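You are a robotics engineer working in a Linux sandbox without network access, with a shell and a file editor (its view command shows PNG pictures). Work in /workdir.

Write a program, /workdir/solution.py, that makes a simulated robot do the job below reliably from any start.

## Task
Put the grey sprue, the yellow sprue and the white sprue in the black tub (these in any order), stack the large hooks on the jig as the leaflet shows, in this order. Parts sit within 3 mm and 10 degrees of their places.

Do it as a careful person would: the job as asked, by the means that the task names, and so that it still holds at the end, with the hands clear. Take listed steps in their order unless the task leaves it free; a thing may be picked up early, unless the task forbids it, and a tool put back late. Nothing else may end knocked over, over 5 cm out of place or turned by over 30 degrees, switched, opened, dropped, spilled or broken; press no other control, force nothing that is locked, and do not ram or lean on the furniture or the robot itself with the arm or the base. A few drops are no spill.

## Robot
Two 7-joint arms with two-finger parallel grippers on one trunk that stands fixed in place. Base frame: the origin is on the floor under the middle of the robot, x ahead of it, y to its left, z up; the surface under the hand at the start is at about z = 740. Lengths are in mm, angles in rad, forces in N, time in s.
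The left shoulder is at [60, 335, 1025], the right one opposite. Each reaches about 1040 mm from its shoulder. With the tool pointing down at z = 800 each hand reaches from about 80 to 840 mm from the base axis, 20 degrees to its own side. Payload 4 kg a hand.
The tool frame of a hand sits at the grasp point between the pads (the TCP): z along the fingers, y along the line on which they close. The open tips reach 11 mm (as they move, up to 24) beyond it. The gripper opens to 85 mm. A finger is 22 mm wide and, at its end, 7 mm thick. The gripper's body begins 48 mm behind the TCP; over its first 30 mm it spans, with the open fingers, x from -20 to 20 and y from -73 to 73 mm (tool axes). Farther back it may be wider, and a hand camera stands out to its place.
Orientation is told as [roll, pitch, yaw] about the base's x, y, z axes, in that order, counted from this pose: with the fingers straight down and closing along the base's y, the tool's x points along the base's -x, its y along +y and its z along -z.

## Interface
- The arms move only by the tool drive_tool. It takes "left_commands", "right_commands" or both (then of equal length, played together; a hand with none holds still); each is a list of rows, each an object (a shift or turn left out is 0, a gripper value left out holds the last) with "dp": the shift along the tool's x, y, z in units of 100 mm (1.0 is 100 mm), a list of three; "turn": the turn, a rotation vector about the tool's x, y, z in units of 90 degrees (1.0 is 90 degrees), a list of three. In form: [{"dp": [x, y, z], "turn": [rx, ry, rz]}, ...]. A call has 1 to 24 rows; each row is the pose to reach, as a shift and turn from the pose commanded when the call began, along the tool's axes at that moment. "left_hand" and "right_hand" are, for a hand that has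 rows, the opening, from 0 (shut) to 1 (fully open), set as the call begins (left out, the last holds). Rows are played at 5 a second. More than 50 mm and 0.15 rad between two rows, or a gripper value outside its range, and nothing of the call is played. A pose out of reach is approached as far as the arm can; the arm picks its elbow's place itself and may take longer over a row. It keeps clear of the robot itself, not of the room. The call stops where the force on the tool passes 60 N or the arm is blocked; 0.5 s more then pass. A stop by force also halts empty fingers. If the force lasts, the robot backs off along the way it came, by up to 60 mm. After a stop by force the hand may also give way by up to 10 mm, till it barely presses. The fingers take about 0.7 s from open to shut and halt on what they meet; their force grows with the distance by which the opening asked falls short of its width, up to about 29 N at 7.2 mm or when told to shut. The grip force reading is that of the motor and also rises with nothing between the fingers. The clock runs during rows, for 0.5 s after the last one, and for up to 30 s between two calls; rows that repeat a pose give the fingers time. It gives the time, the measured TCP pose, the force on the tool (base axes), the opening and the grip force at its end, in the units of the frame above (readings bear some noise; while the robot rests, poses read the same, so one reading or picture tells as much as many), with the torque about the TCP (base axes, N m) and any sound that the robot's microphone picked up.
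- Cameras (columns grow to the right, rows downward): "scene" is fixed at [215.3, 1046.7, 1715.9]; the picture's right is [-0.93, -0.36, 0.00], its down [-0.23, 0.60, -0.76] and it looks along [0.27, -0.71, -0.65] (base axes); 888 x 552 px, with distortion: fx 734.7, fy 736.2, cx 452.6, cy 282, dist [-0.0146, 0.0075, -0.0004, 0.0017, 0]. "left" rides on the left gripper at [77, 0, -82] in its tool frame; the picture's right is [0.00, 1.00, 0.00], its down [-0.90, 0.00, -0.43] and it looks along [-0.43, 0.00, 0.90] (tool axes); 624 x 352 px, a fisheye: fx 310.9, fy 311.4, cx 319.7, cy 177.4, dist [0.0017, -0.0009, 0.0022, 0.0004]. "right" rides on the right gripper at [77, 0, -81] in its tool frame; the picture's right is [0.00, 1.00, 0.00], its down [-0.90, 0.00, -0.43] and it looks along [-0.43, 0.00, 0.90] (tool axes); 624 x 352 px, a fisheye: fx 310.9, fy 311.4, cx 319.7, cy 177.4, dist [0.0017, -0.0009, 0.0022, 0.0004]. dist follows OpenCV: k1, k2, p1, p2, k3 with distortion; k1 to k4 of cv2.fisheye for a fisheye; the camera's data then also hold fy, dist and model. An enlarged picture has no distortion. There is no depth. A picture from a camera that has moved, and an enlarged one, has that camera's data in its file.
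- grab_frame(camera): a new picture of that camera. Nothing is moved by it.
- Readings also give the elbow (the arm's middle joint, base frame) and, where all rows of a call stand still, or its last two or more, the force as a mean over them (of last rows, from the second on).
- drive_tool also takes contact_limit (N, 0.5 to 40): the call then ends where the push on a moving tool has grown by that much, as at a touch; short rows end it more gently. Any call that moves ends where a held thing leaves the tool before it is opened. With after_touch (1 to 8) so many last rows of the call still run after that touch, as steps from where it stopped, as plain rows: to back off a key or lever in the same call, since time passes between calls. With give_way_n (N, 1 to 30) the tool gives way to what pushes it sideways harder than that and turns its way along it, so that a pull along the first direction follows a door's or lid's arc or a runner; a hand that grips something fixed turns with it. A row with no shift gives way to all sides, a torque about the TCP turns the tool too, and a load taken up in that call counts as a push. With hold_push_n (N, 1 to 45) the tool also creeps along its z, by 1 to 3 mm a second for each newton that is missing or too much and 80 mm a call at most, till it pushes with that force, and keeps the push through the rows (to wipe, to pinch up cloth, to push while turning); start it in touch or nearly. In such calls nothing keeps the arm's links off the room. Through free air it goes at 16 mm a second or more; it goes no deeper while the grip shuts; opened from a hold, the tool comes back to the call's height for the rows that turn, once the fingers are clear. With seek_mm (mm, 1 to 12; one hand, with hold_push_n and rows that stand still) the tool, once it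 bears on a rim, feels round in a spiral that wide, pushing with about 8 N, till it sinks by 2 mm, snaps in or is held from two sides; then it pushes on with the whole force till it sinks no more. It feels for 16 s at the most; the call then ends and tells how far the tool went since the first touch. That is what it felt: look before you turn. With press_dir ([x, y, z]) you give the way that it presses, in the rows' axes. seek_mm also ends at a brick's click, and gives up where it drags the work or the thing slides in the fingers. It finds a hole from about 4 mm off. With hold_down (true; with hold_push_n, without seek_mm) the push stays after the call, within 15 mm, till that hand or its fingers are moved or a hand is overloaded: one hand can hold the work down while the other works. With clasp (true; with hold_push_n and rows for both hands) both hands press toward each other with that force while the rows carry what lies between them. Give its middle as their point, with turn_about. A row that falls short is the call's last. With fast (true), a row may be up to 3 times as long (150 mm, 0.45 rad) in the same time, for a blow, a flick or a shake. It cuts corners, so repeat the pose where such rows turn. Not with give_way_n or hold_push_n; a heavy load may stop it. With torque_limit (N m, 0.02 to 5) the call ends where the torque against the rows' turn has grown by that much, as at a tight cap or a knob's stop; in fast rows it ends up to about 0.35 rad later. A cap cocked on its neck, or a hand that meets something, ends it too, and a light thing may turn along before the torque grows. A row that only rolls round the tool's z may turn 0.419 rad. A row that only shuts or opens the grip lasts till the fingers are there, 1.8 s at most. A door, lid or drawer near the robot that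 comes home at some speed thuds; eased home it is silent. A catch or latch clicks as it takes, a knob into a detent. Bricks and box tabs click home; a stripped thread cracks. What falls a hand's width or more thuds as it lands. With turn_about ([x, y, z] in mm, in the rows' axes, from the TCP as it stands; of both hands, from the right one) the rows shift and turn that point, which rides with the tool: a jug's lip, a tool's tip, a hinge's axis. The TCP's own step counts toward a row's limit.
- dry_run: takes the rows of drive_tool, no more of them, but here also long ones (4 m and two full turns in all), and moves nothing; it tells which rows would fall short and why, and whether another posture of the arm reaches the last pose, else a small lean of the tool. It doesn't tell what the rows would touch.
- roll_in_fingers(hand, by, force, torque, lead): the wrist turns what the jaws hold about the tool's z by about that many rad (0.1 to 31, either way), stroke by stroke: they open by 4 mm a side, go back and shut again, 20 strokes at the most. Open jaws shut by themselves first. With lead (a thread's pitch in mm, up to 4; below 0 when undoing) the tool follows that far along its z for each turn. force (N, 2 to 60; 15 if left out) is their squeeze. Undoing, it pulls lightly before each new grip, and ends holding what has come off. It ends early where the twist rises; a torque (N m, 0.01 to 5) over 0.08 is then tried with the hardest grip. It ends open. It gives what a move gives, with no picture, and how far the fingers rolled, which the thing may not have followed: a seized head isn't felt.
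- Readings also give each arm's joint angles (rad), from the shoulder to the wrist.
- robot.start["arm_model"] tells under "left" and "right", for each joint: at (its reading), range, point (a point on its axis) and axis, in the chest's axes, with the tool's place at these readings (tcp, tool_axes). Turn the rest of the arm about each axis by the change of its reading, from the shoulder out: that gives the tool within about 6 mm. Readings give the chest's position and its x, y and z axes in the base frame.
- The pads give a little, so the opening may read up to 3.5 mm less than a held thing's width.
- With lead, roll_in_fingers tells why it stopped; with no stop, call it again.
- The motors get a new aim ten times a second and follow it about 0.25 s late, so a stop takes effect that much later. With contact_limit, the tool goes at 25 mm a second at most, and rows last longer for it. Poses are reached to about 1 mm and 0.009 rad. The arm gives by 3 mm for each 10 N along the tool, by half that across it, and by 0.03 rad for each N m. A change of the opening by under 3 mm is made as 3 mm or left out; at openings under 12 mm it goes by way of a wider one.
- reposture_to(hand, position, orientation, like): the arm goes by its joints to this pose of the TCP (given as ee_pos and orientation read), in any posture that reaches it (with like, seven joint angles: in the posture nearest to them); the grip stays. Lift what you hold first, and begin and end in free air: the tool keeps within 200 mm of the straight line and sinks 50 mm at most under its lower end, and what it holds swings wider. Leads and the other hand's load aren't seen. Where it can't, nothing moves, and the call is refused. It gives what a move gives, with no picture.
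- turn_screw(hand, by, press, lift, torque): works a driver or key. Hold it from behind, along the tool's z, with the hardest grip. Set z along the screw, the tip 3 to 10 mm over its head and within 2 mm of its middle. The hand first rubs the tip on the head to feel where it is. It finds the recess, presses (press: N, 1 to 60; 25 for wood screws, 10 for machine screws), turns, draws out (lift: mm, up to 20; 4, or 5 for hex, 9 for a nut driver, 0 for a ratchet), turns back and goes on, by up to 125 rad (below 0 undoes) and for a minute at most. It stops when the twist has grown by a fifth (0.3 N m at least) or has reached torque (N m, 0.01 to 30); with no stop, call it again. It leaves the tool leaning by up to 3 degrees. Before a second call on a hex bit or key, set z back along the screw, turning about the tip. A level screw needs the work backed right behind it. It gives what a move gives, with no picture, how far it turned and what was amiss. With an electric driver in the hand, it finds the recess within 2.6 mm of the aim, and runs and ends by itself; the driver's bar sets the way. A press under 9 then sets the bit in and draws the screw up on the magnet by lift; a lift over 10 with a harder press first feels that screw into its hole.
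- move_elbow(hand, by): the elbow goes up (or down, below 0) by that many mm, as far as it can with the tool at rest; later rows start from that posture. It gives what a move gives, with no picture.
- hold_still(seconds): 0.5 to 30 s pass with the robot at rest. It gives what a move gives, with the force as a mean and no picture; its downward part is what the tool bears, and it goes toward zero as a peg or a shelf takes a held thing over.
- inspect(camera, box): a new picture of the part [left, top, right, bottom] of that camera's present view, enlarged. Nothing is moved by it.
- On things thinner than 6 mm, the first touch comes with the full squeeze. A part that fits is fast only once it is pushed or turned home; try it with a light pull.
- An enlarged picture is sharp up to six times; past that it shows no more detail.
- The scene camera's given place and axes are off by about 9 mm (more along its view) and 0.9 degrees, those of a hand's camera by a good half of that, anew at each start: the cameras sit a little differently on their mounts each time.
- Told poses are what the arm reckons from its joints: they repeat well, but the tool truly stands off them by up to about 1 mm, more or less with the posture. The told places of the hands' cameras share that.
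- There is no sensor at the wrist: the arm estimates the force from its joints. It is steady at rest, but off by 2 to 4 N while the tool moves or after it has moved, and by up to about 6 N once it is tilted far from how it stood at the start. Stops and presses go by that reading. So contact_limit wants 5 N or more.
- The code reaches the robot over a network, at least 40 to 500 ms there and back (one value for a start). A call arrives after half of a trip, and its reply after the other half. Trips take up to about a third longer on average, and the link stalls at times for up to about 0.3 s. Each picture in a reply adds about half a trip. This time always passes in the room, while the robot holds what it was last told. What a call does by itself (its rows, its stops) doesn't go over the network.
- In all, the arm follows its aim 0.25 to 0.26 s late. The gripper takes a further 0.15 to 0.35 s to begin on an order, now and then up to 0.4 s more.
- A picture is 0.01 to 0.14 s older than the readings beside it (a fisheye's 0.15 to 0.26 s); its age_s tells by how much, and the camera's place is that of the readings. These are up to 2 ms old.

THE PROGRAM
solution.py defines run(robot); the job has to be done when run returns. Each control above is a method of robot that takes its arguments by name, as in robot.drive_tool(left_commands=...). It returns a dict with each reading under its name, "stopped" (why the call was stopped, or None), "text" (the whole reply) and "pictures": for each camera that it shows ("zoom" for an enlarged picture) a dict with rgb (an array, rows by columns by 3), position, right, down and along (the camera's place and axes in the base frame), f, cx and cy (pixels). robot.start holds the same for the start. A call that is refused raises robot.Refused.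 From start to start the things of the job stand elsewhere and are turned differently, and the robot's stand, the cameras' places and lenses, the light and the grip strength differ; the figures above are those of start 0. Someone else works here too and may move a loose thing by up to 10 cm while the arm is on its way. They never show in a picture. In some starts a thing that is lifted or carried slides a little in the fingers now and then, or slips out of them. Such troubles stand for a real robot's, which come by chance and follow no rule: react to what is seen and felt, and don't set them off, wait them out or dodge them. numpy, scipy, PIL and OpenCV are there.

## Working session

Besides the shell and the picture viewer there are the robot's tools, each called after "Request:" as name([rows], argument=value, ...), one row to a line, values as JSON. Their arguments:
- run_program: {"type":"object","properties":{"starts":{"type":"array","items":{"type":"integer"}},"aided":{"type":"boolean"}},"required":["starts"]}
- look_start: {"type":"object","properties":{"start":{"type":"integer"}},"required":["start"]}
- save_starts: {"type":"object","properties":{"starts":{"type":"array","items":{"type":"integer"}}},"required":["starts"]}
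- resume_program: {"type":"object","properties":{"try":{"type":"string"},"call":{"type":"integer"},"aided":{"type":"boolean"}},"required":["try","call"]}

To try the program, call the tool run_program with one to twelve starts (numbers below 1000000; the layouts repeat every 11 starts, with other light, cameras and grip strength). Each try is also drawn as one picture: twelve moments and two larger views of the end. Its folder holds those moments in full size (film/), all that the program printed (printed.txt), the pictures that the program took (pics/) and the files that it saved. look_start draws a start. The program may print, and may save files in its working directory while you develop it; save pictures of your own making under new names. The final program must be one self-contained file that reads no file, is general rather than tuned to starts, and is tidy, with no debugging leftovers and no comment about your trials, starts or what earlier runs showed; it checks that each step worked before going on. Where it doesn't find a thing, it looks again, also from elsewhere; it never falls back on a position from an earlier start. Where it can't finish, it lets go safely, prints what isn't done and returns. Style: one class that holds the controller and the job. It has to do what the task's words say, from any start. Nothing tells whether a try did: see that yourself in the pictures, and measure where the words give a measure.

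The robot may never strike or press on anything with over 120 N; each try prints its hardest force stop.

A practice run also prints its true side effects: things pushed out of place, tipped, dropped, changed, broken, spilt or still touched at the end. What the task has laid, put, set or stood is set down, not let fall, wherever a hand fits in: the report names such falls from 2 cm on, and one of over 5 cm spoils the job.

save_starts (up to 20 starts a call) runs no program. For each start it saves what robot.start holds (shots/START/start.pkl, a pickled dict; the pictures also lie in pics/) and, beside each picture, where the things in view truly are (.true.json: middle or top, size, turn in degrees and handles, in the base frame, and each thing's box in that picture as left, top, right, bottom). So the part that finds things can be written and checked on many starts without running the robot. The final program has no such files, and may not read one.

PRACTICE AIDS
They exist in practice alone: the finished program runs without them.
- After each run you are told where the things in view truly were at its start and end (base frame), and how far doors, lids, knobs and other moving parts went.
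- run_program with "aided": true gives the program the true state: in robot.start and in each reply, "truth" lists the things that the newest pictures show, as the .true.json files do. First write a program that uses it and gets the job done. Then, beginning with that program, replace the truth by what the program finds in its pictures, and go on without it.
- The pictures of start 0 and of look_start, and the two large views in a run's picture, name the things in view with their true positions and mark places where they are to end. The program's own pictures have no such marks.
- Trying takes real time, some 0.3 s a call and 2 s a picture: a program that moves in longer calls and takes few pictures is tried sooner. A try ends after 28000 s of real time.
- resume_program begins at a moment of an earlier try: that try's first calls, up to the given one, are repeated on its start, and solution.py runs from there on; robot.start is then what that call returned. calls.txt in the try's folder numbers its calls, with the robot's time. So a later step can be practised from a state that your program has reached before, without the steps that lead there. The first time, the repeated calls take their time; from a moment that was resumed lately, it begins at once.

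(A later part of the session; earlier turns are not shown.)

```bash
cd /workdir && sed -n 800,1240p solution.py
```

```text
            shift = np.zeros(4)
            for softness in (2.0, 1.0, 0.6, 0.4, 0.4):
                weights = 1 / (1 + ((offsets - slopes @ shift) / softness) ** 2)
                shift = np.linalg.solve(slopes.T @ (slopes * weights[:, None]) + prior, slopes.T @ (weights * offsets))
            share = (np.abs(offsets - slopes @ shift) < 0.6).sum() / max((free & used).sum(), 40)
            options.append((share, layer + 1.3 + shift[2] / HOOK_THICKNESS))
        share, height = max(options)
        return 0.0 if share < 0.25 else height if share > 0.5 else None

    def blade_contrast(self, view, jig):
        """How clearly blades and pins show where they would stand on a jig with this pose."""
        outlines = []
        for station in STATIONS:
            seat = jig @ level(*station, PLATE[2] / 2)
            blade = [(x, y, z) for x, y, z in corners((-1, -1, 0), (1, 1, 18)) * (*BLADE.half, 1)]
            blade += [(-5, 0, BLADE.height), (5, 0, BLADE.height)]
            ring = np.exp(2j * np.pi * np.arange(16) / 16) * PIN.half[0]
            pin = [(c.real, c.imag, z) for c in ring for z in (0, 22)] + [(0, 0, PIN.height)]
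            for post, at in ((blade, BLADE.at), (pin, PIN.at)):
                pixels = self.project(view, into_base(seat, np.add(post, (*at, 0))))
                inside = np.zeros_like(view.free)
                cv2.fillConvexPoly(inside, cv2.convexHull(np.int32(np.clip(pixels, -999, 9999).round())), 1)
                outlines.append(cv2.morphologyEx(inside, cv2.MORPH_GRADIENT, disc(1)) & view.free)
        light = view.channels["light"]
        slope = np.hypot(cv2.Sobel(light, -1, 1, 0), cv2.Sobel(light, -1, 0, 1))
        yellow = cv2.erode(np.uint8(view.channels["yellow"] > 0.15), disc(2))
        rims = np.any(outlines, axis=0) & (yellow > 0)
        return float(np.minimum(slope[rims], 0.3).mean()) if rims.sum() > 20 else 0.0

    def orient_jig(self, views, jig):
        """The plate looks the same from both ends: turn its frame to match blades and pins."""
        options = (jig, jig @ level(0, 0, 0, np.pi))
        votes = np.array([[self.blade_contrast(view, option) for option in options] for view in views])
        return options[int(np.argmax(votes[votes.min(1) > 0].sum(0)))]

    def find_leaflet(self, views):
        """The leaflet on its stand, as an obstacle that leans back from its straight foot."""
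        cell = 4.0
        shape = tuple(np.ceil(np.ptp(WORK_AREA, axis=0) / cell).astype(int)[::-1])
        votes = np.zeros(shape)
        for view in views:
            known = [self.body(kind, part.frame, 8) for kind in ("board", "jig") for part in self.things[kind]]
            rgb, seen, grid = self.plan_view(self.without(view, known), TABLE, cell)
            row, column = ((grid[0, 0, :2] - WORK_AREA[0]) / cell).round().astype(int)[::-1]
            table = self.table_colour(rgb, seen)
            paper = rgb[..., 1] > np.maximum(1.35 * table[1], 0.72 * rgb[..., 0])
            paper = cv2.morphologyEx(np.uint8(paper & seen), cv2.MORPH_CLOSE, disc(2))
            votes[row:row + seen.shape[0], column:column + seen.shape[1]] += seen * (2.0 * paper - 1)
        labels, count = ndimage.label(cv2.morphologyEx(np.uint8(votes > 0), cv2.MORPH_OPEN, disc(4)))
        blobs = [np.argwhere(labels == k + 1)[:, ::-1] * cell + WORK_AREA[0] for k in range(count)]
        feet = []
        for blob in (b for b in blobs if len(b) * cell ** 2 > 15000):
            for angle in np.radians(np.arange(-45, 46)):
                local = blob @ turned((0, 0, angle))[:2, :2]
                front = local[:, 0].min()
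                foot = local[local[:, 0] < front + 20, 1]
                frame = level(0, 0, TABLE, angle) @ level(front, (foot.min() + foot.max()) / 2, 0)
                if np.ptp(foot) > 250:
                    feet.append((len(foot), frame, np.ptp(foot) / 2 + 10))
        if not feet:
            return None
        _, frame, half = max(feet, key=lambda foot: foot[0])
        return solid(into_base(frame, [(x, y, z) for x, z in LEAFLET_SECTION for y in (-half, half)]))

    # ------------------------------------------------------------------ finding sprues

    def spot_sprues(self, view):
        """Rough places of small, thin things that stand out from the bare table."""
        known = [self.body(kind, part.frame, 4) for kind in SHAPES for part in self.things[kind]]
        rgb, seen, grid = self.plan_view(self.without(view, known), TABLE + 3, 1.0)
        rgb = np.where(seen[..., None], rgb, self.table_colour(rgb, seen))
        red, green, blue = cv2.split(np.log((rgb + 15) / (cv2.medianBlur(np.uint8(rgb), 27) + 15.0)))
        light = (red + green + blue) / 3
        contrast = np.sqrt(((red - green) / 0.11) ** 2 + ((green - blue) / 0.2) ** 2
                           + (light / np.where(light > 0, 0.2, 0.45)) ** 2)
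        table = seen & (rgb[..., 0] > 1.15 * rgb[..., 1]) & (rgb[..., 1] < 1.4 * rgb[..., 2])
        labels, _ = ndimage.label(cv2.dilate(np.uint8(contrast > 1), disc(3)))
        found = []
        for index, box in enumerate(ndimage.find_objects(labels)):
            box = tuple(slice(max(span.start - 4, 0), span.stop + 4) for span in box)
            cells = (labels[box] == index + 1) & (contrast[box] > 1)
            places = np.float32(grid[box][cells][:, :2])
            if 70 < len(places) < 900 and np.minimum(contrast[box][cells], 3).sum() > 150:
                sized = 14 < cv2.minEnclosingCircle(places)[1] < 42 and min(cv2.minAreaRect(places)[1]) > 10
                if sized and table[box][~cells].mean() > 0.85:
                    distance = np.linalg.norm(self.camera(view)[:3, 3] - grid[box][0, 0])
                    found.append(Record(kind="sprue", frame=shifted(SPRUE_RESTS[0], *places.mean(0), TABLE),
                                        shown=seen[box].mean(), sharpness=view.f / distance))
        return found

    def uncluttered(self, view, sprues):
        """The view without what could pass for a wire: hooks, these sprues, rail sides, posts and tub walls."""
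        bodies = self.posts() + self.tub_walls() + ([self.leaflet.corners] if self.leaflet else [])
        bodies += [block(board.frame, 0, side * RAIL.offset + edge * RAIL.half[1], RAIL.half[0], 1, RAIL.top,
                         TABLE + BOARD[2]) for board in self.things["board"] for side in (-1, 1) for edge in (-1, 1)]
        view = self.without(view, bodies)
        for parts, points, radius in ((self.things["hook"], SHAPES["hook"].points, 3.0), (sprues, SPRUE.points, 4.5)):
            for part in parts:
                depth = into_frame(self.camera(view), part.frame[:3, 3])[2]
                for pixel in self.project(view, into_base(part.frame, points)) if depth > 60 else []:
                    cv2.circle(view.free, np.int32(pixel).tolist(), int(radius * view.f / depth) + 1, 0, -1)
        return view

    def wire_view(self, view, spot, reach):
        """A view cut down to a spot, with maps of how like a wire of each direction and gauge each pixel is."""
        scale = WIRE_SCALE * np.linalg.norm(self.camera(view)[:3, 3] - spot) / view.f
        size = int(3 * WIRE_SCALE * reach)
        warp = np.column_stack([scale * np.eye(2), size / 2 - scale * self.project(view, spot)])
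        rgb = cv2.warpAffine(cv2.GaussianBlur(view.rgb, (0, 0), 0.4 / scale), warp, (size, size))
        free = cv2.erode(cv2.warpAffine(view.free, warp, (size, size), flags=cv2.INTER_NEAREST), disc(2))
        red, green, blue = cv2.split(np.log(rgb + 15))
        colour = cv2.merge([(red + green + blue) / 3, 1.5 * (red - green), 0.7 * (green - blue)])
        y, x = np.mgrid[-9:10, -9:10] / WIRE_SCALE

        def strip(angle, offset, breadth=0.5):
            along, across = x * np.cos(angle) + y * np.sin(angle), y * np.cos(angle) - x * np.sin(angle)
            kernel = np.exp(-((along / 1.5) ** 2 + ((across - offset) / breadth) ** 2) / 2)
            return cv2.filter2D(colour, -1, kernel / kernel.sum())

        def unlike(a, b):
            return np.sqrt(cv2.transform((a - b) ** 2, np.ones((1, 3))))

        def likeness(angle, radius):
            middle, beside = strip(angle, 0, radius / 2), [strip(angle, side * (radius + 1)) for side in (-1, 1)]
            edges = [np.maximum(unlike(ground, middle), unlike(ground, strip(angle, side * (radius - 0.6))))
                     for side, ground in zip((-1, 1), beside)]
            contrast = np.maximum(np.minimum(*edges) - 0.5 * unlike(*beside), 0)
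            return (contrast ** 2 / (contrast ** 2 + 0.04 ** 2) - WIRE_DOUBT) * free

        maps = [[likeness(np.pi * k / WIRE_WAYS, radius) for radius in SPRUE.gauges] for k in range(WIRE_WAYS)]
        return Record(hand=view.hand, told=view.told, f=view.f * scale, centre=warp @ np.r_[view.centre, 1],
                      free=free, maps=np.array(maps + maps[:1]))

    def wire_ways(self, view, frames, spot):
        """For each point of a sprue with these poses: the direction of its wire in the view, and its length."""
        image = SPRUE.along @ np.swapaxes(frames[..., :3, :3], -1, -2)
        image = image @ (self.project(view, spot + np.eye(3)) - self.project(view, spot)) / WIRE_SCALE
        ways = np.arctan2(image[..., 1], image[..., 0]) * WIRE_WAYS / np.pi % WIRE_WAYS
        return ways, np.minimum(1, np.linalg.norm(image, axis=-1) + 0.1) / len(SPRUE.points)

    def wire_support(self, views, frame):
        """How much the views speak for a sprue with this pose, and how many times over they show it."""
        support = shown = 0.0
        for view in views:
            ways, lengths = self.wire_ways(view, frame, frame[:3, 3])
            column, row = self.project(view, into_base(frame, SPRUE.points)).T
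            support += lengths @ ndimage.map_coordinates(view.maps, [ways, SPRUE.gauge, row, column], order=1)
            shown += lengths @ ndimage.map_coordinates(view.free, [row, column], order=0)
        return support, shown

    def guess_sprues(self, views, spot, reach):
        """For each way in which a sprue can rest, its likeliest place round a spot; the best first."""
        cell, rim = 2.0, 14
        steps = np.arange(-int(reach / cell) - rim, int(reach / cell) + rim + 1) * cell
        z, x, y = np.meshgrid(np.arange(TABLE + 1, TABLE + 44, cell), spot[0] + steps, spot[1] + steps, indexing="ij")
        grid, count = np.stack([x, y, z], -1), len(steps) - 2 * rim
        floors = np.array([0, 2, 7])                # table, board or tub, rail or jig
        totals = np.zeros((len(SPRUE_RESTS), len(floors), count, count), np.float32)
        for view in views:
            pixels = np.clip(self.project(view, grid), -9, 9999).astype(np.float32).reshape(-1, len(steps), 2)
            volumes = [[cv2.remap(cv2.dilate(image, disc(1)), pixels, None, cv2.INTER_LINEAR).reshape(z.shape)
                        for image in images] for images in view.maps]
            for total, rest, ways, lengths in zip(totals, SPRUE_RESTS, *self.wire_ways(view, SPRUE_RESTS, spot)):
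                cells = np.round((into_base(rest, SPRUE.points) - (0, 0, 1)) / cell).astype(int) + (rim, rim, 0)
                for (i, j, k), way, gauge, length in zip(cells, ways, SPRUE.gauge, np.float32(lengths)):
                    total += length * volumes[round(way)][gauge][floors + k, i:i + count, j:j + count]
        guesses = []
        for total, rest in zip(totals, SPRUE_RESTS):
            k, i, j = np.unravel_index((total - 0.01 * floors[:, None, None]).argmax(), total.shape)
            guesses.append((total.max(), shifted(rest, *grid[floors[k], i + rim, j + rim] - (0, 0, 1))))
        return [frame for total, frame in sorted(guesses, key=lambda guess: -guess[0]) if total > 0.1]

    def fit_sprue(self, views, guess):
        """Draw a sprue onto the wires in the views. The result's `match` tells how well its visible part fits."""
        def moved(values):
            return pose(guess[:3, 3] + values[:3], turned(values[3:] / 15) @ guess[:3, :3])

        def misfit(values):
            body = self.body("sprue", moved(values))
            settling = 0.02 * body[:, 2].mean() - 0.06 * gap(body, supports, 0.0)     # as low as it can lie
            return settling + 0.0006 * values @ values - self.wire_support(views, moved(values))[0]

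        supports = [support for support in self.supports() if gap(guess[None, :3, 3], [support], 45.0) < 45]
        options = {"initial_simplex": np.vstack([np.zeros(6), 1.5 * np.eye(6)]), "xatol": 0.15, "fatol": 0.005}
        frame = moved(optimize.minimize(misfit, np.zeros(6), method="Nelder-Mead", options=options).x)
        support, shown = self.wire_support(views, frame)
        return Record(kind="sprue", frame=frame, support=support, match=support / max(shown, 0.1) + WIRE_DOUBT)

    def find_sprues(self, views, spot, reach, most, least=0.55):
        """Up to so many sprues round a spot that are not yet known, however they lie; the clearest first."""
        spot, found = np.r_[spot[:2], TABLE + 10], []
        patch = spot + reach * np.array([(x, y, 0) for x in (-1, -0.5, 0, 0.5, 1) for y in (-1, -0.5, 0, 0.5, 1)])
        views = [view for view in views if self.sample(view, view.free, patch).mean() > 0.1]
        while views and len(found) < most:
            maps = [self.wire_view(self.uncluttered(view, self.things["sprue"] + found), spot, reach + 25)
                    for view in views]
            options = [self.fit_sprue(maps, guess) for guess in self.guess_sprues(maps, spot, reach)[:5]]
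            best = max(options, key=lambda sprue: sprue.support, default=None)
            if best is None or best.support < 0.2 or best.match < least:
                break
            found.append(best)
        return found

    # ------------------------------------------------------------------ surveying the table

    def overview(self, hand, x, y, turn):
        """A wide picture of the table round a point on the hand's own side."""
        far = x > 700
        twists = (180, 140, 220) if far else (90, 270, 180)
        leans = (-30, -15) if far else (0, -15, -30)
        target = np.array([x, SIDE[hand] * y, TABLE])
        seen = self.face(hand, target, 340 if far else 400, np.roll(twists, -turn), leans)
        return [self.look(hand)] if seen else []

    def survey(self):
        """Look over the whole table, each time from somewhere else, and list what lies on it."""
        turn, views = self.surveys, []
        self.surveys += 1
        for x, places in ((600, (420, 150)), (800, (30, 330))):
            for hand in sorted(SIDE, key=lambda hand: hand in self.parked):
                for y in places:
                    views += self.overview(hand, x - 40 * (turn % 3), y, turn)
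            if len(self.mount_error) < len(SIDE):
                self.take_stock(views, ("jig", "board", "hook"))
                self.leaflet = self.find_leaflet(views)
                for hand in sorted(set(SIDE) - set(self.mount_error), key=lambda hand: hand in self.parked):
                    self.calibrate(hand)
        self.things["hook"], self.things["sprue"] = [], []
        self.leaflet = self.find_leaflet(views) or self.leaflet
        self.take_stock(views, self.things)
        return views

    def take_stock(self, views, kinds=SHAPES, area=WORK_AREA):
        """List what the views show, and forget what has gone from a place that they show."""
        for kind in kinds:
            known = self.things[kind]
            parts = [part for view in views for part in
                     (self.spot_sprues(view) if kind == "sprue" else self.find(view, kind, area))]
            parts.sort(key=lambda part: -part.shown ** 4 * part.sharpness)
            if kind in ("jig", "tub"):
                if parts and known and parts[0].frame[:3, 0] @ known[0].frame[:3, 0] < 0:
                    parts[0].frame = parts[0].frame @ level(0, 0, 0, np.pi)
                self.things[kind] = (parts + known)[:1]
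                continue
            parts += [part for part in known if kind == "board" or not self.in_sight(views, part, area)]
            self.things[kind] = []
            for part in parts:
                spacing = 150 if kind == "board" else 30
                if not self.seated(part) and all(apart(part.frame, p.frame) > spacing for p in self.things[kind]):
                    self.things[kind].append(part)

    def in_sight(self, views, part, area):
        body = self.body(part.kind, part.frame, 6)
        inside = ((body[:, :2] > area[0]) & (body[:, :2] < area[1])).all()
        return inside and any(self.sample(view, view.free, body).all() for view in views)

    def seated(self, part):
        seats = [self.seat(station, 0) for station in range(len(STATIONS)) if self.jig_known and part.kind == "hook"]
        return any(alike(part.frame, seat) for seat in seats)

    def forget(self, part):
        self.things[part.kind] = [other for other in self.things[part.kind] if other is not part]

    def left_to_do(self, kind):
        return SPRUES - len(self.binned) if kind == "sprue" else STACK * len(STATIONS) - sum(self.stacked)

    def missing(self, kind):
        """How many parts of a kind are neither in their place, nor known to lie somewhere, nor in a hand."""
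        held = bool(self.load and self.load.part.kind == kind)
        return max(0, self.left_to_do(kind) - len(self.things[kind]) - held)

    def gather_hooks(self, views, area=WORK_AREA):
        """Add the hooks that only a thorough search makes out, and fly higher while one stands up."""
        for _ in range(self.missing("hook")):
            hook = self.find_fallen_hook(views, area)
            if hook is None:
                break
            self.things["hook"].append(hook)
        self.ceiling = max([SAFE] + [self.body("hook", h.frame)[:, 2].max() + 8 for h in self.things["hook"]])

    def gather_sprues(self, views, spot, reach):
        """List anew the sprues that lie round a spot, outside the tub."""
        self.things["sprue"] = [s for s in self.things["sprue"] if np.abs(s.frame[:2, 3] - spot[:2]).max() > reach]
        views = [self.without(view, [self.body("tub", self.things["tub"][0].frame)]) for view in views]
        found = self.find_sprues(views, spot, reach, max(1, self.missing("sprue")))
        self.things["sprue"] += found
        return found

    def from_two_sides(self, hand, target, distance, twists, leans, points=None):
        """Pictures of a point at two twists (degrees), or near them; the nearer twist first."""
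        now = np.degrees(self.twist(hand, self.aim[hand]))
        return [self.look(hand, points) for twist in sorted(twists, key=lambda twist: abs(twist - now))
                if self.face(hand, target, distance, (twist, twist - 25, twist + 25), leans)]

    def look_round(self, hand, point):
        """Take stock of the table near a point."""
        self.rounds += 1
        turn = 20 * (self.rounds % 3 - 1)
        views = self.from_two_sides(hand, np.r_[point[:2], TABLE], 270, (110 + turn, 250 + turn), (-8, -20, -30))
        self.take_stock(views)
        return views

    def search(self, hand, kind, point=None):
        """Look for parts that are not where they should be, round a point or else round the hand."""
        if self.load:
            self.release(hand)
        here = self.tool(hand) if point is None else pose(point)
        views = self.look_round(hand, here[:3, 3])
        if kind == "sprue":
            self.gather_sprues(views, here[:3, 3], 125)
            if self.missing(kind) and apart(here, self.things["tub"][0].frame) < 200:
                self.inspect_tub(hand)
        else:
            if apart(here, self.things["jig"][0].frame) < 200:
                self.inspect_jig(hand)
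            self.gather_hooks(views, here[:2, 3] + np.array([[-160], [160]]))

    def search_everywhere(self, kind):
        """Look for a missing part: over the whole table, in its place, and then patch by patch."""
        patches = sorted(np.array(PATCHES), key=lambda patch: min(apart(pose(patch), aim) for aim in self.aim.values()))
        views = self.survey()
        if kind == "sprue":
            self.inspect_tub(self.nearer_hand(self.things["tub"][0].frame))
        else:
            self.inspect_jig(self.nearer_hand(self.things["jig"][0].frame))
            self.gather_hooks(views)
        for patch in patches:
            if self.things[kind] or not self.missing(kind):
                break
            self.search(self.nearer_hand(pose(patch)), kind, patch)

    def nearer_hand(self, frame):
        return min(SIDE, key=lambda hand: np.linalg.norm(self.arms[hand].shoulder - frame[:3, 3]))

    def examine(self, hand, kind, distance, twists, leans):
        """Measure the jig or the tub from two sides, looking round for it if it has moved; gives the views."""
        for hand in (hand, hand, *SIDE):
            part = self.things[kind][0]
            views = self.from_two_sides(hand, part.frame[:3, 3], distance, twists, leans,
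                                        self.body(kind, part.frame, 22))
            seen = self.fit(views, kind, part.frame) if len(views) == 2 else Record(match=0)
            if seen.match > 0.6 and seen.shown > 0.4:
                part.frame = seen.frame
                return views
            self.look_round(hand, part.frame[:3, 3])
        raise RuntimeError(f"the {kind} cannot be made out")

    def inspect_jig(self, hand, added=None):
        """Count the stacks, to one of which a hook may just have been added, and look there for missing hooks."""
        views = self.examine(hand, "jig", 210, (75, 285), (22, 10, 0))
        hand, jig = views[0].hand, self.things["jig"][0]
        if not self.jig_known:
            jig.frame, self.jig_known = self.orient_jig(views, jig.frame), True
        plates = [self.fit([view], "jig", self.standing_jig(), 4.0, 0.01).frame for view in views]
        for station, count in enumerate(self.stacked):
            height, expected = self.stack_height(views, plates, station), count + (station == added)
            if height is not None:
                self.stacked[station] = expected if abs(height - expected) < 0.7 else min(round(height), STACK)
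        self.things["hook"] = [hook for hook in self.things["hook"] if not self.on_jig(hook)]
        if self.missing("hook"):
            around = self.body("jig", jig.frame, 45)
            views = self.from_two_sides(hand, jig.frame[:3, 3], 220, (100, 260), (-8, -20, 0), around)
            self.gather_hooks(views, np.array([around.min(0), around.max(0)])[:, :2])

    def standing_jig(self):
        jig = self.things["jig"][0].frame
        return level(*jig[:2, 3], TABLE + PLATE[2] / 2, yaw_of(jig))

    def on_jig(self, part):
        offset = into_frame(self.things["jig"][0].frame, part.frame[:3, 3])
        return (np.abs(offset[:2]) < np.array(PLATE[:2]) / 2 + 10).all()

    def inspect_tub(self, hand):
        """Find the sprues that lie in the tub; a faint one counts only where one has been put."""
        views = self.examine(hand, "tub", 220, (140, 220), (-24, -32, -12))
        tub, expected, self.binned = self.things["tub"][0].frame, self.binned, []
        for sprue in self.find_sprues(views, tub[:3, 3], 65, SPRUES, 0.42):
            place = into_frame(tub, sprue.frame[:3, 3])[:2]
            fresh = all(np.linalg.norm(place - other) > 15 for other in self.binned)
            awaited = fresh and any(np.linalg.norm(place - other) < 15 for other in expected)
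            if (np.abs(place) < np.array(TUB[:2]) / 2).all() and (sprue.match > 0.55 or awaited):
                self.binned.append(place)

    def calibrate(self, hand):
        """Work out how the hand's camera truly sits, from hooks seen at several turns and leans."""
        home = level(520, SIDE[hand] * 250, TABLE)
        nearest = min(self.things["hook"], key=lambda hook: apart(hook.frame, home), default=Record(frame=home))
        target, views, sightings, hooks = nearest.frame[:3, 3], [], [], []
        for distance, twist, leans in ((260, 70, (0, -15)), (170, 130, (12, 0, -15)), (260, 190, (-30,)),
                                       (170, 240, (-30, -15)), (220, 290, (8, -8, -20))):
            if not self.face(hand, target, distance, (twist, twist + 20, twist - 20), leans):
                continue
            view = self.look(hand, target + corners((-70, -70, 0), (70, 70, 0)))
            views.append(view)
            for part in self.find(view, "hook", target[:2] + np.array([[-170], [170]])):
                if part.shown > 0.85 and part.frame[2, 2] > 0.99:
                    index = next((k for k, h in enumerate(hooks) if apart(h, part.frame) < 25), len(hooks))
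                    hooks += [part.frame] * (index == len(hooks))
                    sightings.append((len(views) - 1, index, self.project(view, into_base(part.frame, HOOK_MARKS))))
        if len({k for k, _, _ in sightings}) < 3:
            return

        def misfit(values):
            mount = pose(values[:3], turned(values[3:6] / 100))
            places = values[6:6 + 4 * len(hooks)].reshape(-1, 4)
            slips = values[6 + 4 * len(hooks):].reshape(-1, 3)
            misses = [(self.project(views[k], into_base(level(*places[index]), HOOK_MARKS),
                                    shifted(views[k].told, *slips[k]) @ mount) - pixels).ravel() / 0.4
                      for k, index, pixels in sightings]
            return np.concatenate([*misses, slips.ravel() / 0.3, values[:3] / 6, values[3:6],
                                   places[:, 2] - RAIL.top - HOOK_THICKNESS / 2])

        guess = np.r_[np.zeros(6), np.ravel([(*h[:3, 3], yaw_of(h)) for h in hooks]), np.zeros(3 * len(views))]
        values = optimize.least_squares(misfit, optimize.least_squares(misfit, guess, loss="soft_l1").x,
                                        loss="cauchy", f_scale=2.0).x
        self.mount_error[hand] = pose(values[:3], turned(values[3:6] / 100))

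    # ------------------------------------------------------------------ choosing hand and grip

    def posts(self, slack=0.0):
        foot = TABLE + PLATE[2]
        return [block(jig.frame, *np.add(station, post.at), *np.add(post.half, slack), foot + post.height, foot)
                for jig in self.things["jig"] for station in STATIONS for post in (BLADE, PIN)]

    def tub_walls(self, slack=0.0):
        x, y = TUB[0] / 2, TUB[1] / 2
        walls = [wall for side in (-1, 1) for wall in ((side * (x - 2), 0, 4, y), (0, side * (y - 2), x, 4))]
        return [block(tub.frame, *np.add(wall, (0, 0, slack, slack)), TABLE + TUB[2], TABLE)
                for tub in self.things["tub"] for wall in walls]

    def supports(self, but=None, slack=0.0):
        """The table and all flat things that lie on it."""
        bodies = [block(np.eye(4), 0, 0, 2000, 2000, TABLE)]
        for kind, size, top in (("board", BOARD, TABLE + BOARD[2]), ("jig", PLATE, TABLE + PLATE[2]),
                                ("tub", TUB, TUB_FLOOR)):
            bodies += [block(part.frame, 0, 0, size[0] / 2 + slack, size[1] / 2 + slack, top)
                       for part in self.things[kind]]
        bodies += [block(board.frame, 0, side * RAIL.offset, *np.add(RAIL.half, slack), RAIL.top)
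                   for board in self.things["board"] for side in (-1, 1)]
        bodies += [self.body("hook", hook.frame, slack / 2) for hook in self.things["hook"] if hook is not but]
        return [solid(body) for body in bodies + self.stack_bodies(0.0)]
```

```bash
cd /workdir && sed -n 1240,1680p solution.py
```

```text
        return [solid(body) for body in bodies + self.stack_bodies(0.0)]

    def obstacles(self, but=None, slack=2.0):
        """All that a hand must keep off, a little wider than it is."""
        bodies = [self.body("sprue", sprue.frame, slack / 2) for sprue in self.things["sprue"] if sprue is not but]
        return self.supports(but, slack) + [solid(body) for body in bodies + self.posts(slack) + self.tub_walls(slack)]

    def easiest(self, hand, grip, frames, obstacles):
        """Of these poses of a part, the one at which the hand holds it most easily, and the cost."""
        tools = [frame @ grip.tool for frame in frames]
        costs = [self.strain(hand, tool) if tool[2, 2] < -0.3 else np.inf for tool in tools]
        for k in np.argsort(costs, kind="stable"):
            if costs[k] == np.inf:
                break
            points = into_base(tools[k], grip.points)
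            points = points[points[:, 2] < self.ceiling] + (0, 0, 1.8 * grip.shallow)
            if gap(points, obstacles, 1.0) > 0.3 and self.clears_leaflet(tools[k]):
                cost = costs[k] + self.strain(hand, self.above(tools[k]))
                if cost < np.inf:
                    return frames[k], cost
        return None, np.inf

    def plan(self, part, start, goals, holds, obstacles, limit=np.inf):
        """The easiest of these hands and grips to take a part from its start to one of its goals."""
        best = Record(cost=limit, part=None)
        for grip, hand in holds:
            cost = grip.cost + 0.3 * (hand in self.parked)
            if cost < best.cost:
                cost += self.easiest(hand, grip, [start], obstacles)[1]
            if cost < best.cost:
                goal, goal_cost = self.easiest(hand, grip, goals, obstacles)
                if cost + goal_cost < best.cost:
                    best = Record(part=part, hand=hand, grip=grip, goal=goal, cost=cost + goal_cost, final=True)
        return best

    def plan_relay(self, part, goals, first_holds, last_holds, obstacles, limit):
        """The first of two moves, for a part that no single grip takes to its goal well."""
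        def possible(holds, frames):
            return list(itertools.islice(((grip, hand) for grip, hand in holds
                                          if self.easiest(hand, grip, frames, obstacles)[1] < np.inf), 150))

        best = Record(cost=limit, part=None)
        first_holds = possible(first_holds, [part.frame])
        last_holds = possible(last_holds, goals) if first_holds else []
        for rests in self.resting_poses(part) if last_holds else []:
            for rest in rests:
                first = self.plan(part, part.frame, [rest], first_holds, obstacles, best.cost - RELAY_COST)
                if first.part:
                    last = self.plan(part, rest, goals, last_holds, obstacles, best.cost - RELAY_COST - first.cost)
                    if last.part:
                        best = Record(**{**vars(first), "cost": first.cost + last.cost + RELAY_COST, "final": False})
            if best.part:
                break
        return best

    def free_places(self, part, on_rails):
        """Places on the rails or the bare table where a part has room, the nearest to both arms first."""
        kinds = [kind for kind in self.things if kind != "board" or not on_rails]
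        others = [solid(self.body(kind, p.frame)) for kind in kinds for p in self.things[kind] if p is not part]
        if on_rails:
            places = [into_base(board.frame, (x, side * RAIL.offset, 0))[:2] for board in self.things["board"]
                      for x in range(-90, 91, 30) for side in (-1, 1)]
        else:
            places = [np.array([x, y]) for x in range(370, 701, 30) for y in range(-420, 421, 30)]
        places.sort(key=lambda place: np.linalg.norm(place - HANDY))
        height, chosen = RAIL.top if on_rails else TABLE, []
        for place in places:
            roomy = gap(np.array([[*place, height + 2]]), others, 60.0) > (40 if on_rails else 52)
            if roomy and len(chosen) < 6 and all(np.linalg.norm(place - other) > 55 for other in chosen):
                chosen.append(place)
        return [level(*place, height) for place in chosen]

    def resting_poses(self, part, places=None):
        """For each place, or else each free one, the poses in which a part may be set down there."""
        if part.kind == "sprue":
            places, offset = places or self.free_places(part, False), sprue_standing(part.frame[:3, :3])
        else:
            places = self.free_places(part, True) + self.free_places(part, False)
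            face = FINGERS_DOWN if part.frame[2, 2] < 0 else np.eye(3)
            offset = pose((0, 0, HOOK_THICKNESS / 2), face) @ level(*np.negative(HOOK_BALANCE), 0)
        return [[place @ level(0, 0, 0, yaw) @ offset for yaw in TURNS] for place in places]

    def tub_places(self, sprue):
        """Poses for a sprue in the two emptiest spots of the tub."""
        spots = sorted(TUB_SPOTS, key=lambda spot: -min([np.hypot(*(spot - place)) for place in self.binned] + [50]))
        places = [level(*into_base(self.things["tub"][0].frame, (*spot, 0))[:2], TUB_FLOOR) for spot in spots[:2]]
        return sum(self.resting_poses(sprue, places), [])

    def next_seat(self):
        """The leaflet adds one hook to each station in every step."""
        station = int(np.argmin(self.stacked))
        return station, self.seat(station, self.stacked[station])

    def plan_move(self, part, relay, slack, limit):
        """The next move for a part. An overturned hook is first stood on edge, so that it topples face up."""
        overturned = part.kind == "hook" and part.frame[2, 2] < 0
        if part.kind == "sprue":
            goals, grips, leans = self.tub_places(part), sprue_grips(part.frame), (-90, 90)
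        elif overturned:
            goals = [place @ level(0, 0, 0, yaw) @ standing for place in self.free_places(part, False)[:3]
                     for yaw in TURNS for standing in HOOK_TOPPLING]
            grips, leans = hook_grips(True, tilt_of(part.frame) < 0.1), (-90, -30)
        else:
            goals = [shifted(self.next_seat()[1], z=height) for height in (4.0, 8.0)]
            grips, leans = hook_grips(False, tilt_of(part.frame) < 0.1), (-30, 12)     # the jig is seen well
        holds, obstacles = list(itertools.product(grips, SIDE)), self.obstacles(part, slack)
        last_holds = [(grip, hand) for grip, hand in holds if leans[0] <= grip.lean <= leans[1]
                      and (part.kind == "sprue" or overturned or grip.width > 20)]
        move = self.plan(part, part.frame, goals, last_holds, obstacles, limit)
        move.final = not overturned
        if relay and (move.part is None or move.cost > RELAY_COST + 3 and part.kind == "hook" and not overturned):
            first = self.plan_relay(part, goals, holds, last_holds, obstacles, move.cost)
            move = first if first.part else move
        return move

    def plan_push(self, part):
        """A push with shut fingers that slides a part a little way toward free space and easy reach."""
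        points = into_base(part.frame, (SPRUE if part.kind == "sprue" else SHAPES["hook"]).points)
        middle, best = points.mean(0), Record(cost=np.inf, part=None)
        obstacles = self.obstacles(part, 0.0) + ([self.leaflet] if self.leaflet else [])
        for yaw, standoff in itertools.product(TURNS, (13, 20)):
            way, across = turned((0, 0, yaw)).T[:2]
            blocked = sum(gap(points + way * step + (0, 0, 1.5), obstacles) < 0 for step in (5, 10, 15, 20))
            crowded = sum(40 - gap(points + way * 20, [obstacle], 40.0) for obstacle in obstacles)
            cost = 6 * blocked + crowded / 4 + 6 * way[:2] @ unit(middle[:2] - HANDY) + standoff
            behind = min(points, key=lambda point: point @ way + abs((point - middle) @ across)) - standoff * way
            to_part = np.linalg.inv(part.frame)
            grips = [grip_at(to_part @ level(*behind, yaw + turn), 0.0, 0.0, lean, rise, cost, rise < 2)
                     for turn in TURNS[::3] for lean in (0, -15, -30) for rise in (14.0, 8.0, 4.0, 1.5)]
            grips = [grip for grip in grips if gap(into_frame(part.frame @ grip.tool, points), SHUT_FINGERS) > 3]
            goal = shifted(part.frame, *way * (standoff + 18 - 4 * blocked))
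            move = self.plan(part, part.frame, [goal], itertools.product(grips, SIDE), obstacles, best.cost)
            best = move if move.part else best
        return best if best.part else None

    def choose_move(self, parts):
        """The easiest move for any of these parts, if need be with less room to spare; None if there is none."""
        best = Record(cost=np.inf, part=None)
        for relay, slack in ((False, 2.0), (True, 2.0), (True, 0.0)):
            for part in parts:
                move = self.plan_move(part, relay, slack, best.cost)
                best = move if move.part else best
            if best.cost < (np.inf if relay else RELAY_COST + 3):
                break
        return best if best.part else None

    # ------------------------------------------------------------------ picking up and setting down

    def holding(self, hand):
        return self.opening(hand) > 1.2

    def lower(self, hand, tool, opening=None):
        """Come straight down to a pose, feeling for the last part. True if that part was begun."""
        height = max(self.aim[hand][2, 3] - tool[2, 3], 0.0)
        near = self.drive(hand, [shifted(tool, z=height), shifted(tool, z=min(height, 30.0))], opening)
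        if near:
            self.drive(hand, [tool], careful=True)
        return near

    def rise(self, hand):
        return self.drive(hand, [self.above(self.aim[hand])])

    def approach(self, move):
        """Bring the fingers down to where a move begins. True if they get there."""
        hand, grip = move.hand, move.grip
        tool = move.part.frame @ grip.tool
        if difference(self.aim[hand], tool)[1] > 0.2 or apart(self.aim[hand], tool) > 30:
            self.travel(hand, tool, grip.opening)
        swing = (tip_reach(grip.width) - tip_reach(grip.opening)) * -tool[2, 2]
        self.lower(hand, shifted(tool, z=-(swing + 6.5) * grip.shallow), grip.opening)
        if self.readings["stopped"] or grip.shallow:        # the tips touch; they swing lower still as they shut
            self.drive(hand, [shifted(self.aim[hand], z=max(swing, tool[2, 3] - 2.2 - self.aim[hand][2, 3]))])
        return self.tool(hand)[2, 3] - tool[2, 3] < (2.0 if grip.shallow else 3.5) and apart(self.tool(hand), tool) < 4

    def pick(self, move):
        """Take hold of a part and lift it. True if it is in the hand."""
        hand, grip, part = move.hand, move.grip, move.part
        if self.approach(move):
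            width = self.grip(hand, 0)
            self.load = Record(part=part, hand=hand, grip=grip, in_hand=np.linalg.inv(self.tool(hand)) @ part.frame)
            if self.holding(hand) and abs(width - grip.width) < 4:
                self.forget(part)
                self.rise(hand)
                return self.holding(hand)
            self.release(hand)
        self.failures.append((hand, part.frame @ grip.tool))
        self.rise(hand)
        return False

    def release(self, hand):
        self.grip(hand, max(self.load.grip.opening, self.opening(hand) + 6))
        self.load = None
        self.rise(hand)

    def carry(self, hand, frame):
        """Bring the load over a place. True if it is still in the hand there."""
        self.travel(hand, frame @ np.linalg.inv(self.load.in_hand))
        return self.holding(hand)

    def set_down(self, hand, frame):
        """Lower the load until it stands, and let go. True if it stayed in the hand that long."""
        tool = shifted(frame @ np.linalg.inv(self.load.in_hand), z=0.3)
        if not self.lower(hand, tool) and self.holding(hand):
            self.park(hand)
            self.travel(hand, tool)
            self.drive(hand, [tool], careful=True)
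        held = self.holding(hand)
        self.release(hand)
        return held

    def leave(self, hand, frame):
        """Leave the load at a free place, to be taken up again."""
        part = self.load.part
        stable = part.kind == "sprue" or tilt_of(frame) < 0.1
        if self.carry(hand, frame) and self.set_down(hand, frame) and stable:
            part.frame = frame
            self.things[part.kind].insert(0, part)
        else:
            self.search(hand, part.kind)

    def set_aside(self, hand):
        """Put down a load that cannot go to its goal as it is held."""
        grip = Record(**{**vars(self.load.grip), "tool": np.linalg.inv(self.load.in_hand)})
        obstacles = self.obstacles()
        for height in (0, 4, 12):
            for rests in self.resting_poses(self.load.part):
                rest, _ = self.easiest(hand, grip, [shifted(r, z=height) for r in rests], obstacles)
                if rest is not None:
                    return self.leave(hand, rest)
        self.leave(hand, self.load.part.frame)

    def nudge(self, part):
        """Push a part that no grip can reach a little aside, and look at it anew."""
        self.nudges += 1
        if self.nudges % 8 == 0:
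            raise RuntimeError(f"a {part.kind} cannot be gripped where it lies")
        move = self.plan_push(part)
        hand = move.hand if move else self.nearer_hand(part.frame)
        if move:
            if self.approach(move):
                start, push = shifted(self.aim[hand], z=0.6), (move.goal - part.frame)[:3, 3]
                self.drive(hand, [start, shifted(start, *push)], careful=True)
                self.drive(hand, [shifted(self.aim[hand], *-3 * unit(push))])
            self.failures.append((hand, part.frame @ move.grip.tool))
            self.rise(hand)
        self.forget(part)
        self.search(hand, part.kind, part.frame[:3, 3])

    # ------------------------------------------------------------------ sprues

    def move_sprue(self):
        """Take one sprue to the tub, or nearer to it."""
        sprue = min(self.things["sprue"], key=lambda part: apart(part.frame, self.things["tub"][0].frame))
        hand, spot = self.nearer_hand(sprue.frame), sprue.frame[:3, 3]
        around = spot + corners((-45, -45, -45), (45, 45, 15))
        views = self.from_two_sides(hand, spot, 170, (120, 220), (0, -15, -30), around)
        seen = self.gather_sprues(views, spot, 35)[:1]
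        if not seen:
            return self.search(hand, "sprue", spot)
        move = self.choose_move(seen)
        if move is None:
            return self.nudge(seen[0])
        if not self.pick(move):
            self.search(move.hand, "sprue")
        elif move.final:
            self.put_in_tub(move.hand)
        else:
            self.leave(move.hand, move.goal)

    def put_in_tub(self, hand):
        for _ in range(3):
            goal, _ = self.easiest(hand, self.load.grip, self.tub_places(self.load.part), self.obstacles())
            if goal is None:
                break
            if not self.carry(hand, goal):
                return self.search(hand, "sprue")
            tub = self.things["tub"][0]
            seen = self.fit([self.look(hand, self.body("tub", tub.frame, 15))], "tub", tub.frame, 8.0, spread=5.0)
            if seen.match > 0.6 and apart(seen.frame, tub.frame) < 6:
                if self.set_down(hand, goal):
                    self.binned.append(into_frame(tub.frame, goal[:3, 3])[:2])
                return self.inspect_tub(hand)
            self.look_round(hand, tub.frame[:3, 3])
        self.set_aside(hand)

    # ------------------------------------------------------------------ hooks

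    def move_hook(self):
        """Take one hook to the jig, or nearer to it: any that lies loose on the jig first, else the easiest."""
        hooks = [hook for hook in self.things["hook"] if self.on_jig(hook)] or self.things["hook"]
        move = self.choose_move(hooks)
        if move is None:
            return self.nudge(hooks[0])
        hand, hook = move.hand, move.part
        self.travel(hand, hook.frame @ move.grip.tool, FULL_OPENING)
        view = self.without(self.look(hand, self.body("hook", hook.frame, 15)), self.posts())
        seen = self.fit([view], "hook", hook.frame, 4.0, lift=1.0, lean=0.03)
        if seen.match < 0.68 or seen.shown < 0.25:
            self.failures.append((hand, hook.frame @ move.grip.tool))
            self.forget(hook)
            return self.search(hand, "hook")
        hook.frame = seen.frame
        if tilt_of(seen.frame) < 0.04:
            hook.frame = level(*seen.frame[:3, 3], yaw_of(seen.frame))
            hook.frame[:3, 1:3] *= np.sign(seen.frame[2, 2])
        move = self.choose_move([hook])
        if move is None:
            return self.nudge(hook)
        if not self.pick(move):
            self.search(move.hand, "hook")
        elif move.final:
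            self.put_on_jig(move.hand)
        else:
            self.leave(move.hand, move.goal)

    def sight_load(self, hand, view):
        """Measure how the hook sits in the fingers, in which it may have slid or swung."""
        tool = self.tool(hand)
        expected = tool @ self.load.in_hand
        best = self.fit([view], "hook", expected, 3.0, 1.0, 0.05)
        if best.match < 0.75:
            least = best.shown + 0.1
            for x, z, swing in itertools.product((0, -6, 6), (0, 4), (0, -0.3, 0.3, -0.6, 0.6)):
                rotation = turned(swing * tool[:3, 1]) @ expected[:3, :3]
                guess = pose(expected[:3, 3] + tool[:3, :3] @ (x, 0, z), rotation)
                seen = self.fit([view], "hook", guess, 4.0, 4.0, 0.2)
                if seen.shown > max(least, best.shown) and seen.match > 0.75:
                    best = seen
        if best.match > 0.6:
            self.load.in_hand = np.linalg.inv(tool) @ best.frame
        return best.match > 0.6

    def sight_jig(self, hand, view):
        """Measure the jig past the held hook. True if it stands about where it stood."""
        jig = self.things["jig"][0]
        view = self.without(view, [self.body("hook", self.tool(hand) @ self.load.in_hand, 1)])
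        plate = self.fit([view], "jig", self.standing_jig(), 4.0, 0.7, spread=1.0)
        if plate.match < 0.7 or plate.shown < 0.2 or apart(plate.frame, jig.frame) > 4:
            return False
        jig.frame = plate.frame
        return True

    def thread(self, hand):
        """Lower the held hook over blade and pin. True if it gets down to the stack."""
        station, seat = self.next_seat()
        tool = seat @ np.linalg.inv(self.load.in_hand)
        entry = shifted(tool, z=BLADE.height + 2.5 - self.stacked[station] * HOOK_THICKNESS)
        over = shifted(entry, z=self.aim[hand][2, 3] - entry[2, 3])
        lowest = into_base(tool, hand_points(self.load.grip.width))[:, 2].min()
        tool = shifted(tool, z=max(0.0, seat[2, 3] - HOOK_THICKNESS / 2 - lowest) + 1.0)
        if not self.drive(hand, [over, entry], careful=True):
            return False
        if abs((self.tool(hand) - entry)[:3, 3] @ seat[:3, 1]) > 0.4:
            self.drive(hand, [entry], careful=True)
        for wiggle in WIGGLES:
            aside, height = seat[:2, :2] @ wiggle, self.aim[hand][2, 3] - tool[2, 3]
            if self.holding(hand):
                self.drive(hand, [shifted(tool, *aside, height), shifted(tool, *aside)], careful=True)
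            if not tool[2, 3] + 4.0 < self.tool(hand)[2, 3] < entry[2, 3] - 4.0:        # not caught on the blade
                break
        return self.tool(hand)[2, 3] < tool[2, 3] + 4.0

    def put_on_jig(self, hand):
        for attempt in range(4):
            station, seat = self.next_seat()
            if self.strain(hand, self.above(seat @ np.linalg.inv(self.load.in_hand))) == np.inf:
                break
            if not self.carry(hand, seat):
                return self.search(hand, "hook")
            held = self.body("hook", self.tool(hand) @ self.load.in_hand, 8)
            view = self.look(hand, np.vstack([self.body("jig", self.things["jig"][0].frame, 5), held]))
            if not self.sight_load(hand, view):
                break
            in_place = self.sight_jig(hand, view)
            if in_place and self.thread(hand):
                self.release(hand)
                return self.inspect_jig(hand, station)
            if not self.holding(hand):
                return self.search(hand, "hook")
            if attempt or not in_place:
                self.inspect_jig(hand)
                if any(map(self.on_jig, self.things["hook"])):
                    break
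        self.set_aside(hand)

    # ------------------------------------------------------------------ the job

    def prepare(self):
        """Survey the table until both cameras are calibrated and jig and tub are found."""
        for _ in range(3):
            self.survey()
            if len(self.mount_error) == len(SIDE) and self.things["jig"] and self.things["tub"]:
                return self.inspect_jig(self.nearer_hand(self.things["jig"][0].frame))
        raise RuntimeError("the jig, the tub or the hooks cannot be made out")

    def clear(self, kind, move_one, tries):
        """Move parts of a kind until all are in their place, and search for any that are missing."""
        vain = 0
        for _ in range(tries):
            if self.left_to_do(kind) <= 0 or vain > 1:
                break
            if self.things[kind]:
                move_one()
            else:
                self.search_everywhere(kind)
                vain = 0 if self.things[kind] else vain + 1

    def withdraw(self):
        """Set down whatever is still held and take both hands out of the way."""
        if self.load:
            self.set_aside(self.load.hand)
        for hand in SIDE:
            self.park(hand)

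    def attempt(self, step, *arguments):
        """Do one step of the job, or tell why it broke off. True if it ran to its end."""
        try:
            step(*arguments)
        except (RuntimeError, self.robot.Refused) as trouble:
            print("Broke off:", trouble)
            return False
        return True

    def work(self):
        if self.attempt(self.prepare):
            if not self.attempt(self.clear, "sprue", self.move_sprue, 20):
                self.attempt(self.withdraw)
            self.attempt(self.clear, "hook", self.move_hook, 60)
        self.attempt(self.withdraw)
        for kind, place in (("sprue", "in the tub"), ("hook", "on the jig")):
            if self.left_to_do(kind) > 0:
                print(f"Not done: {self.left_to_do(kind)} {kind}(s) not seen {place}.")


def run(robot):
    Job(robot).work()
```

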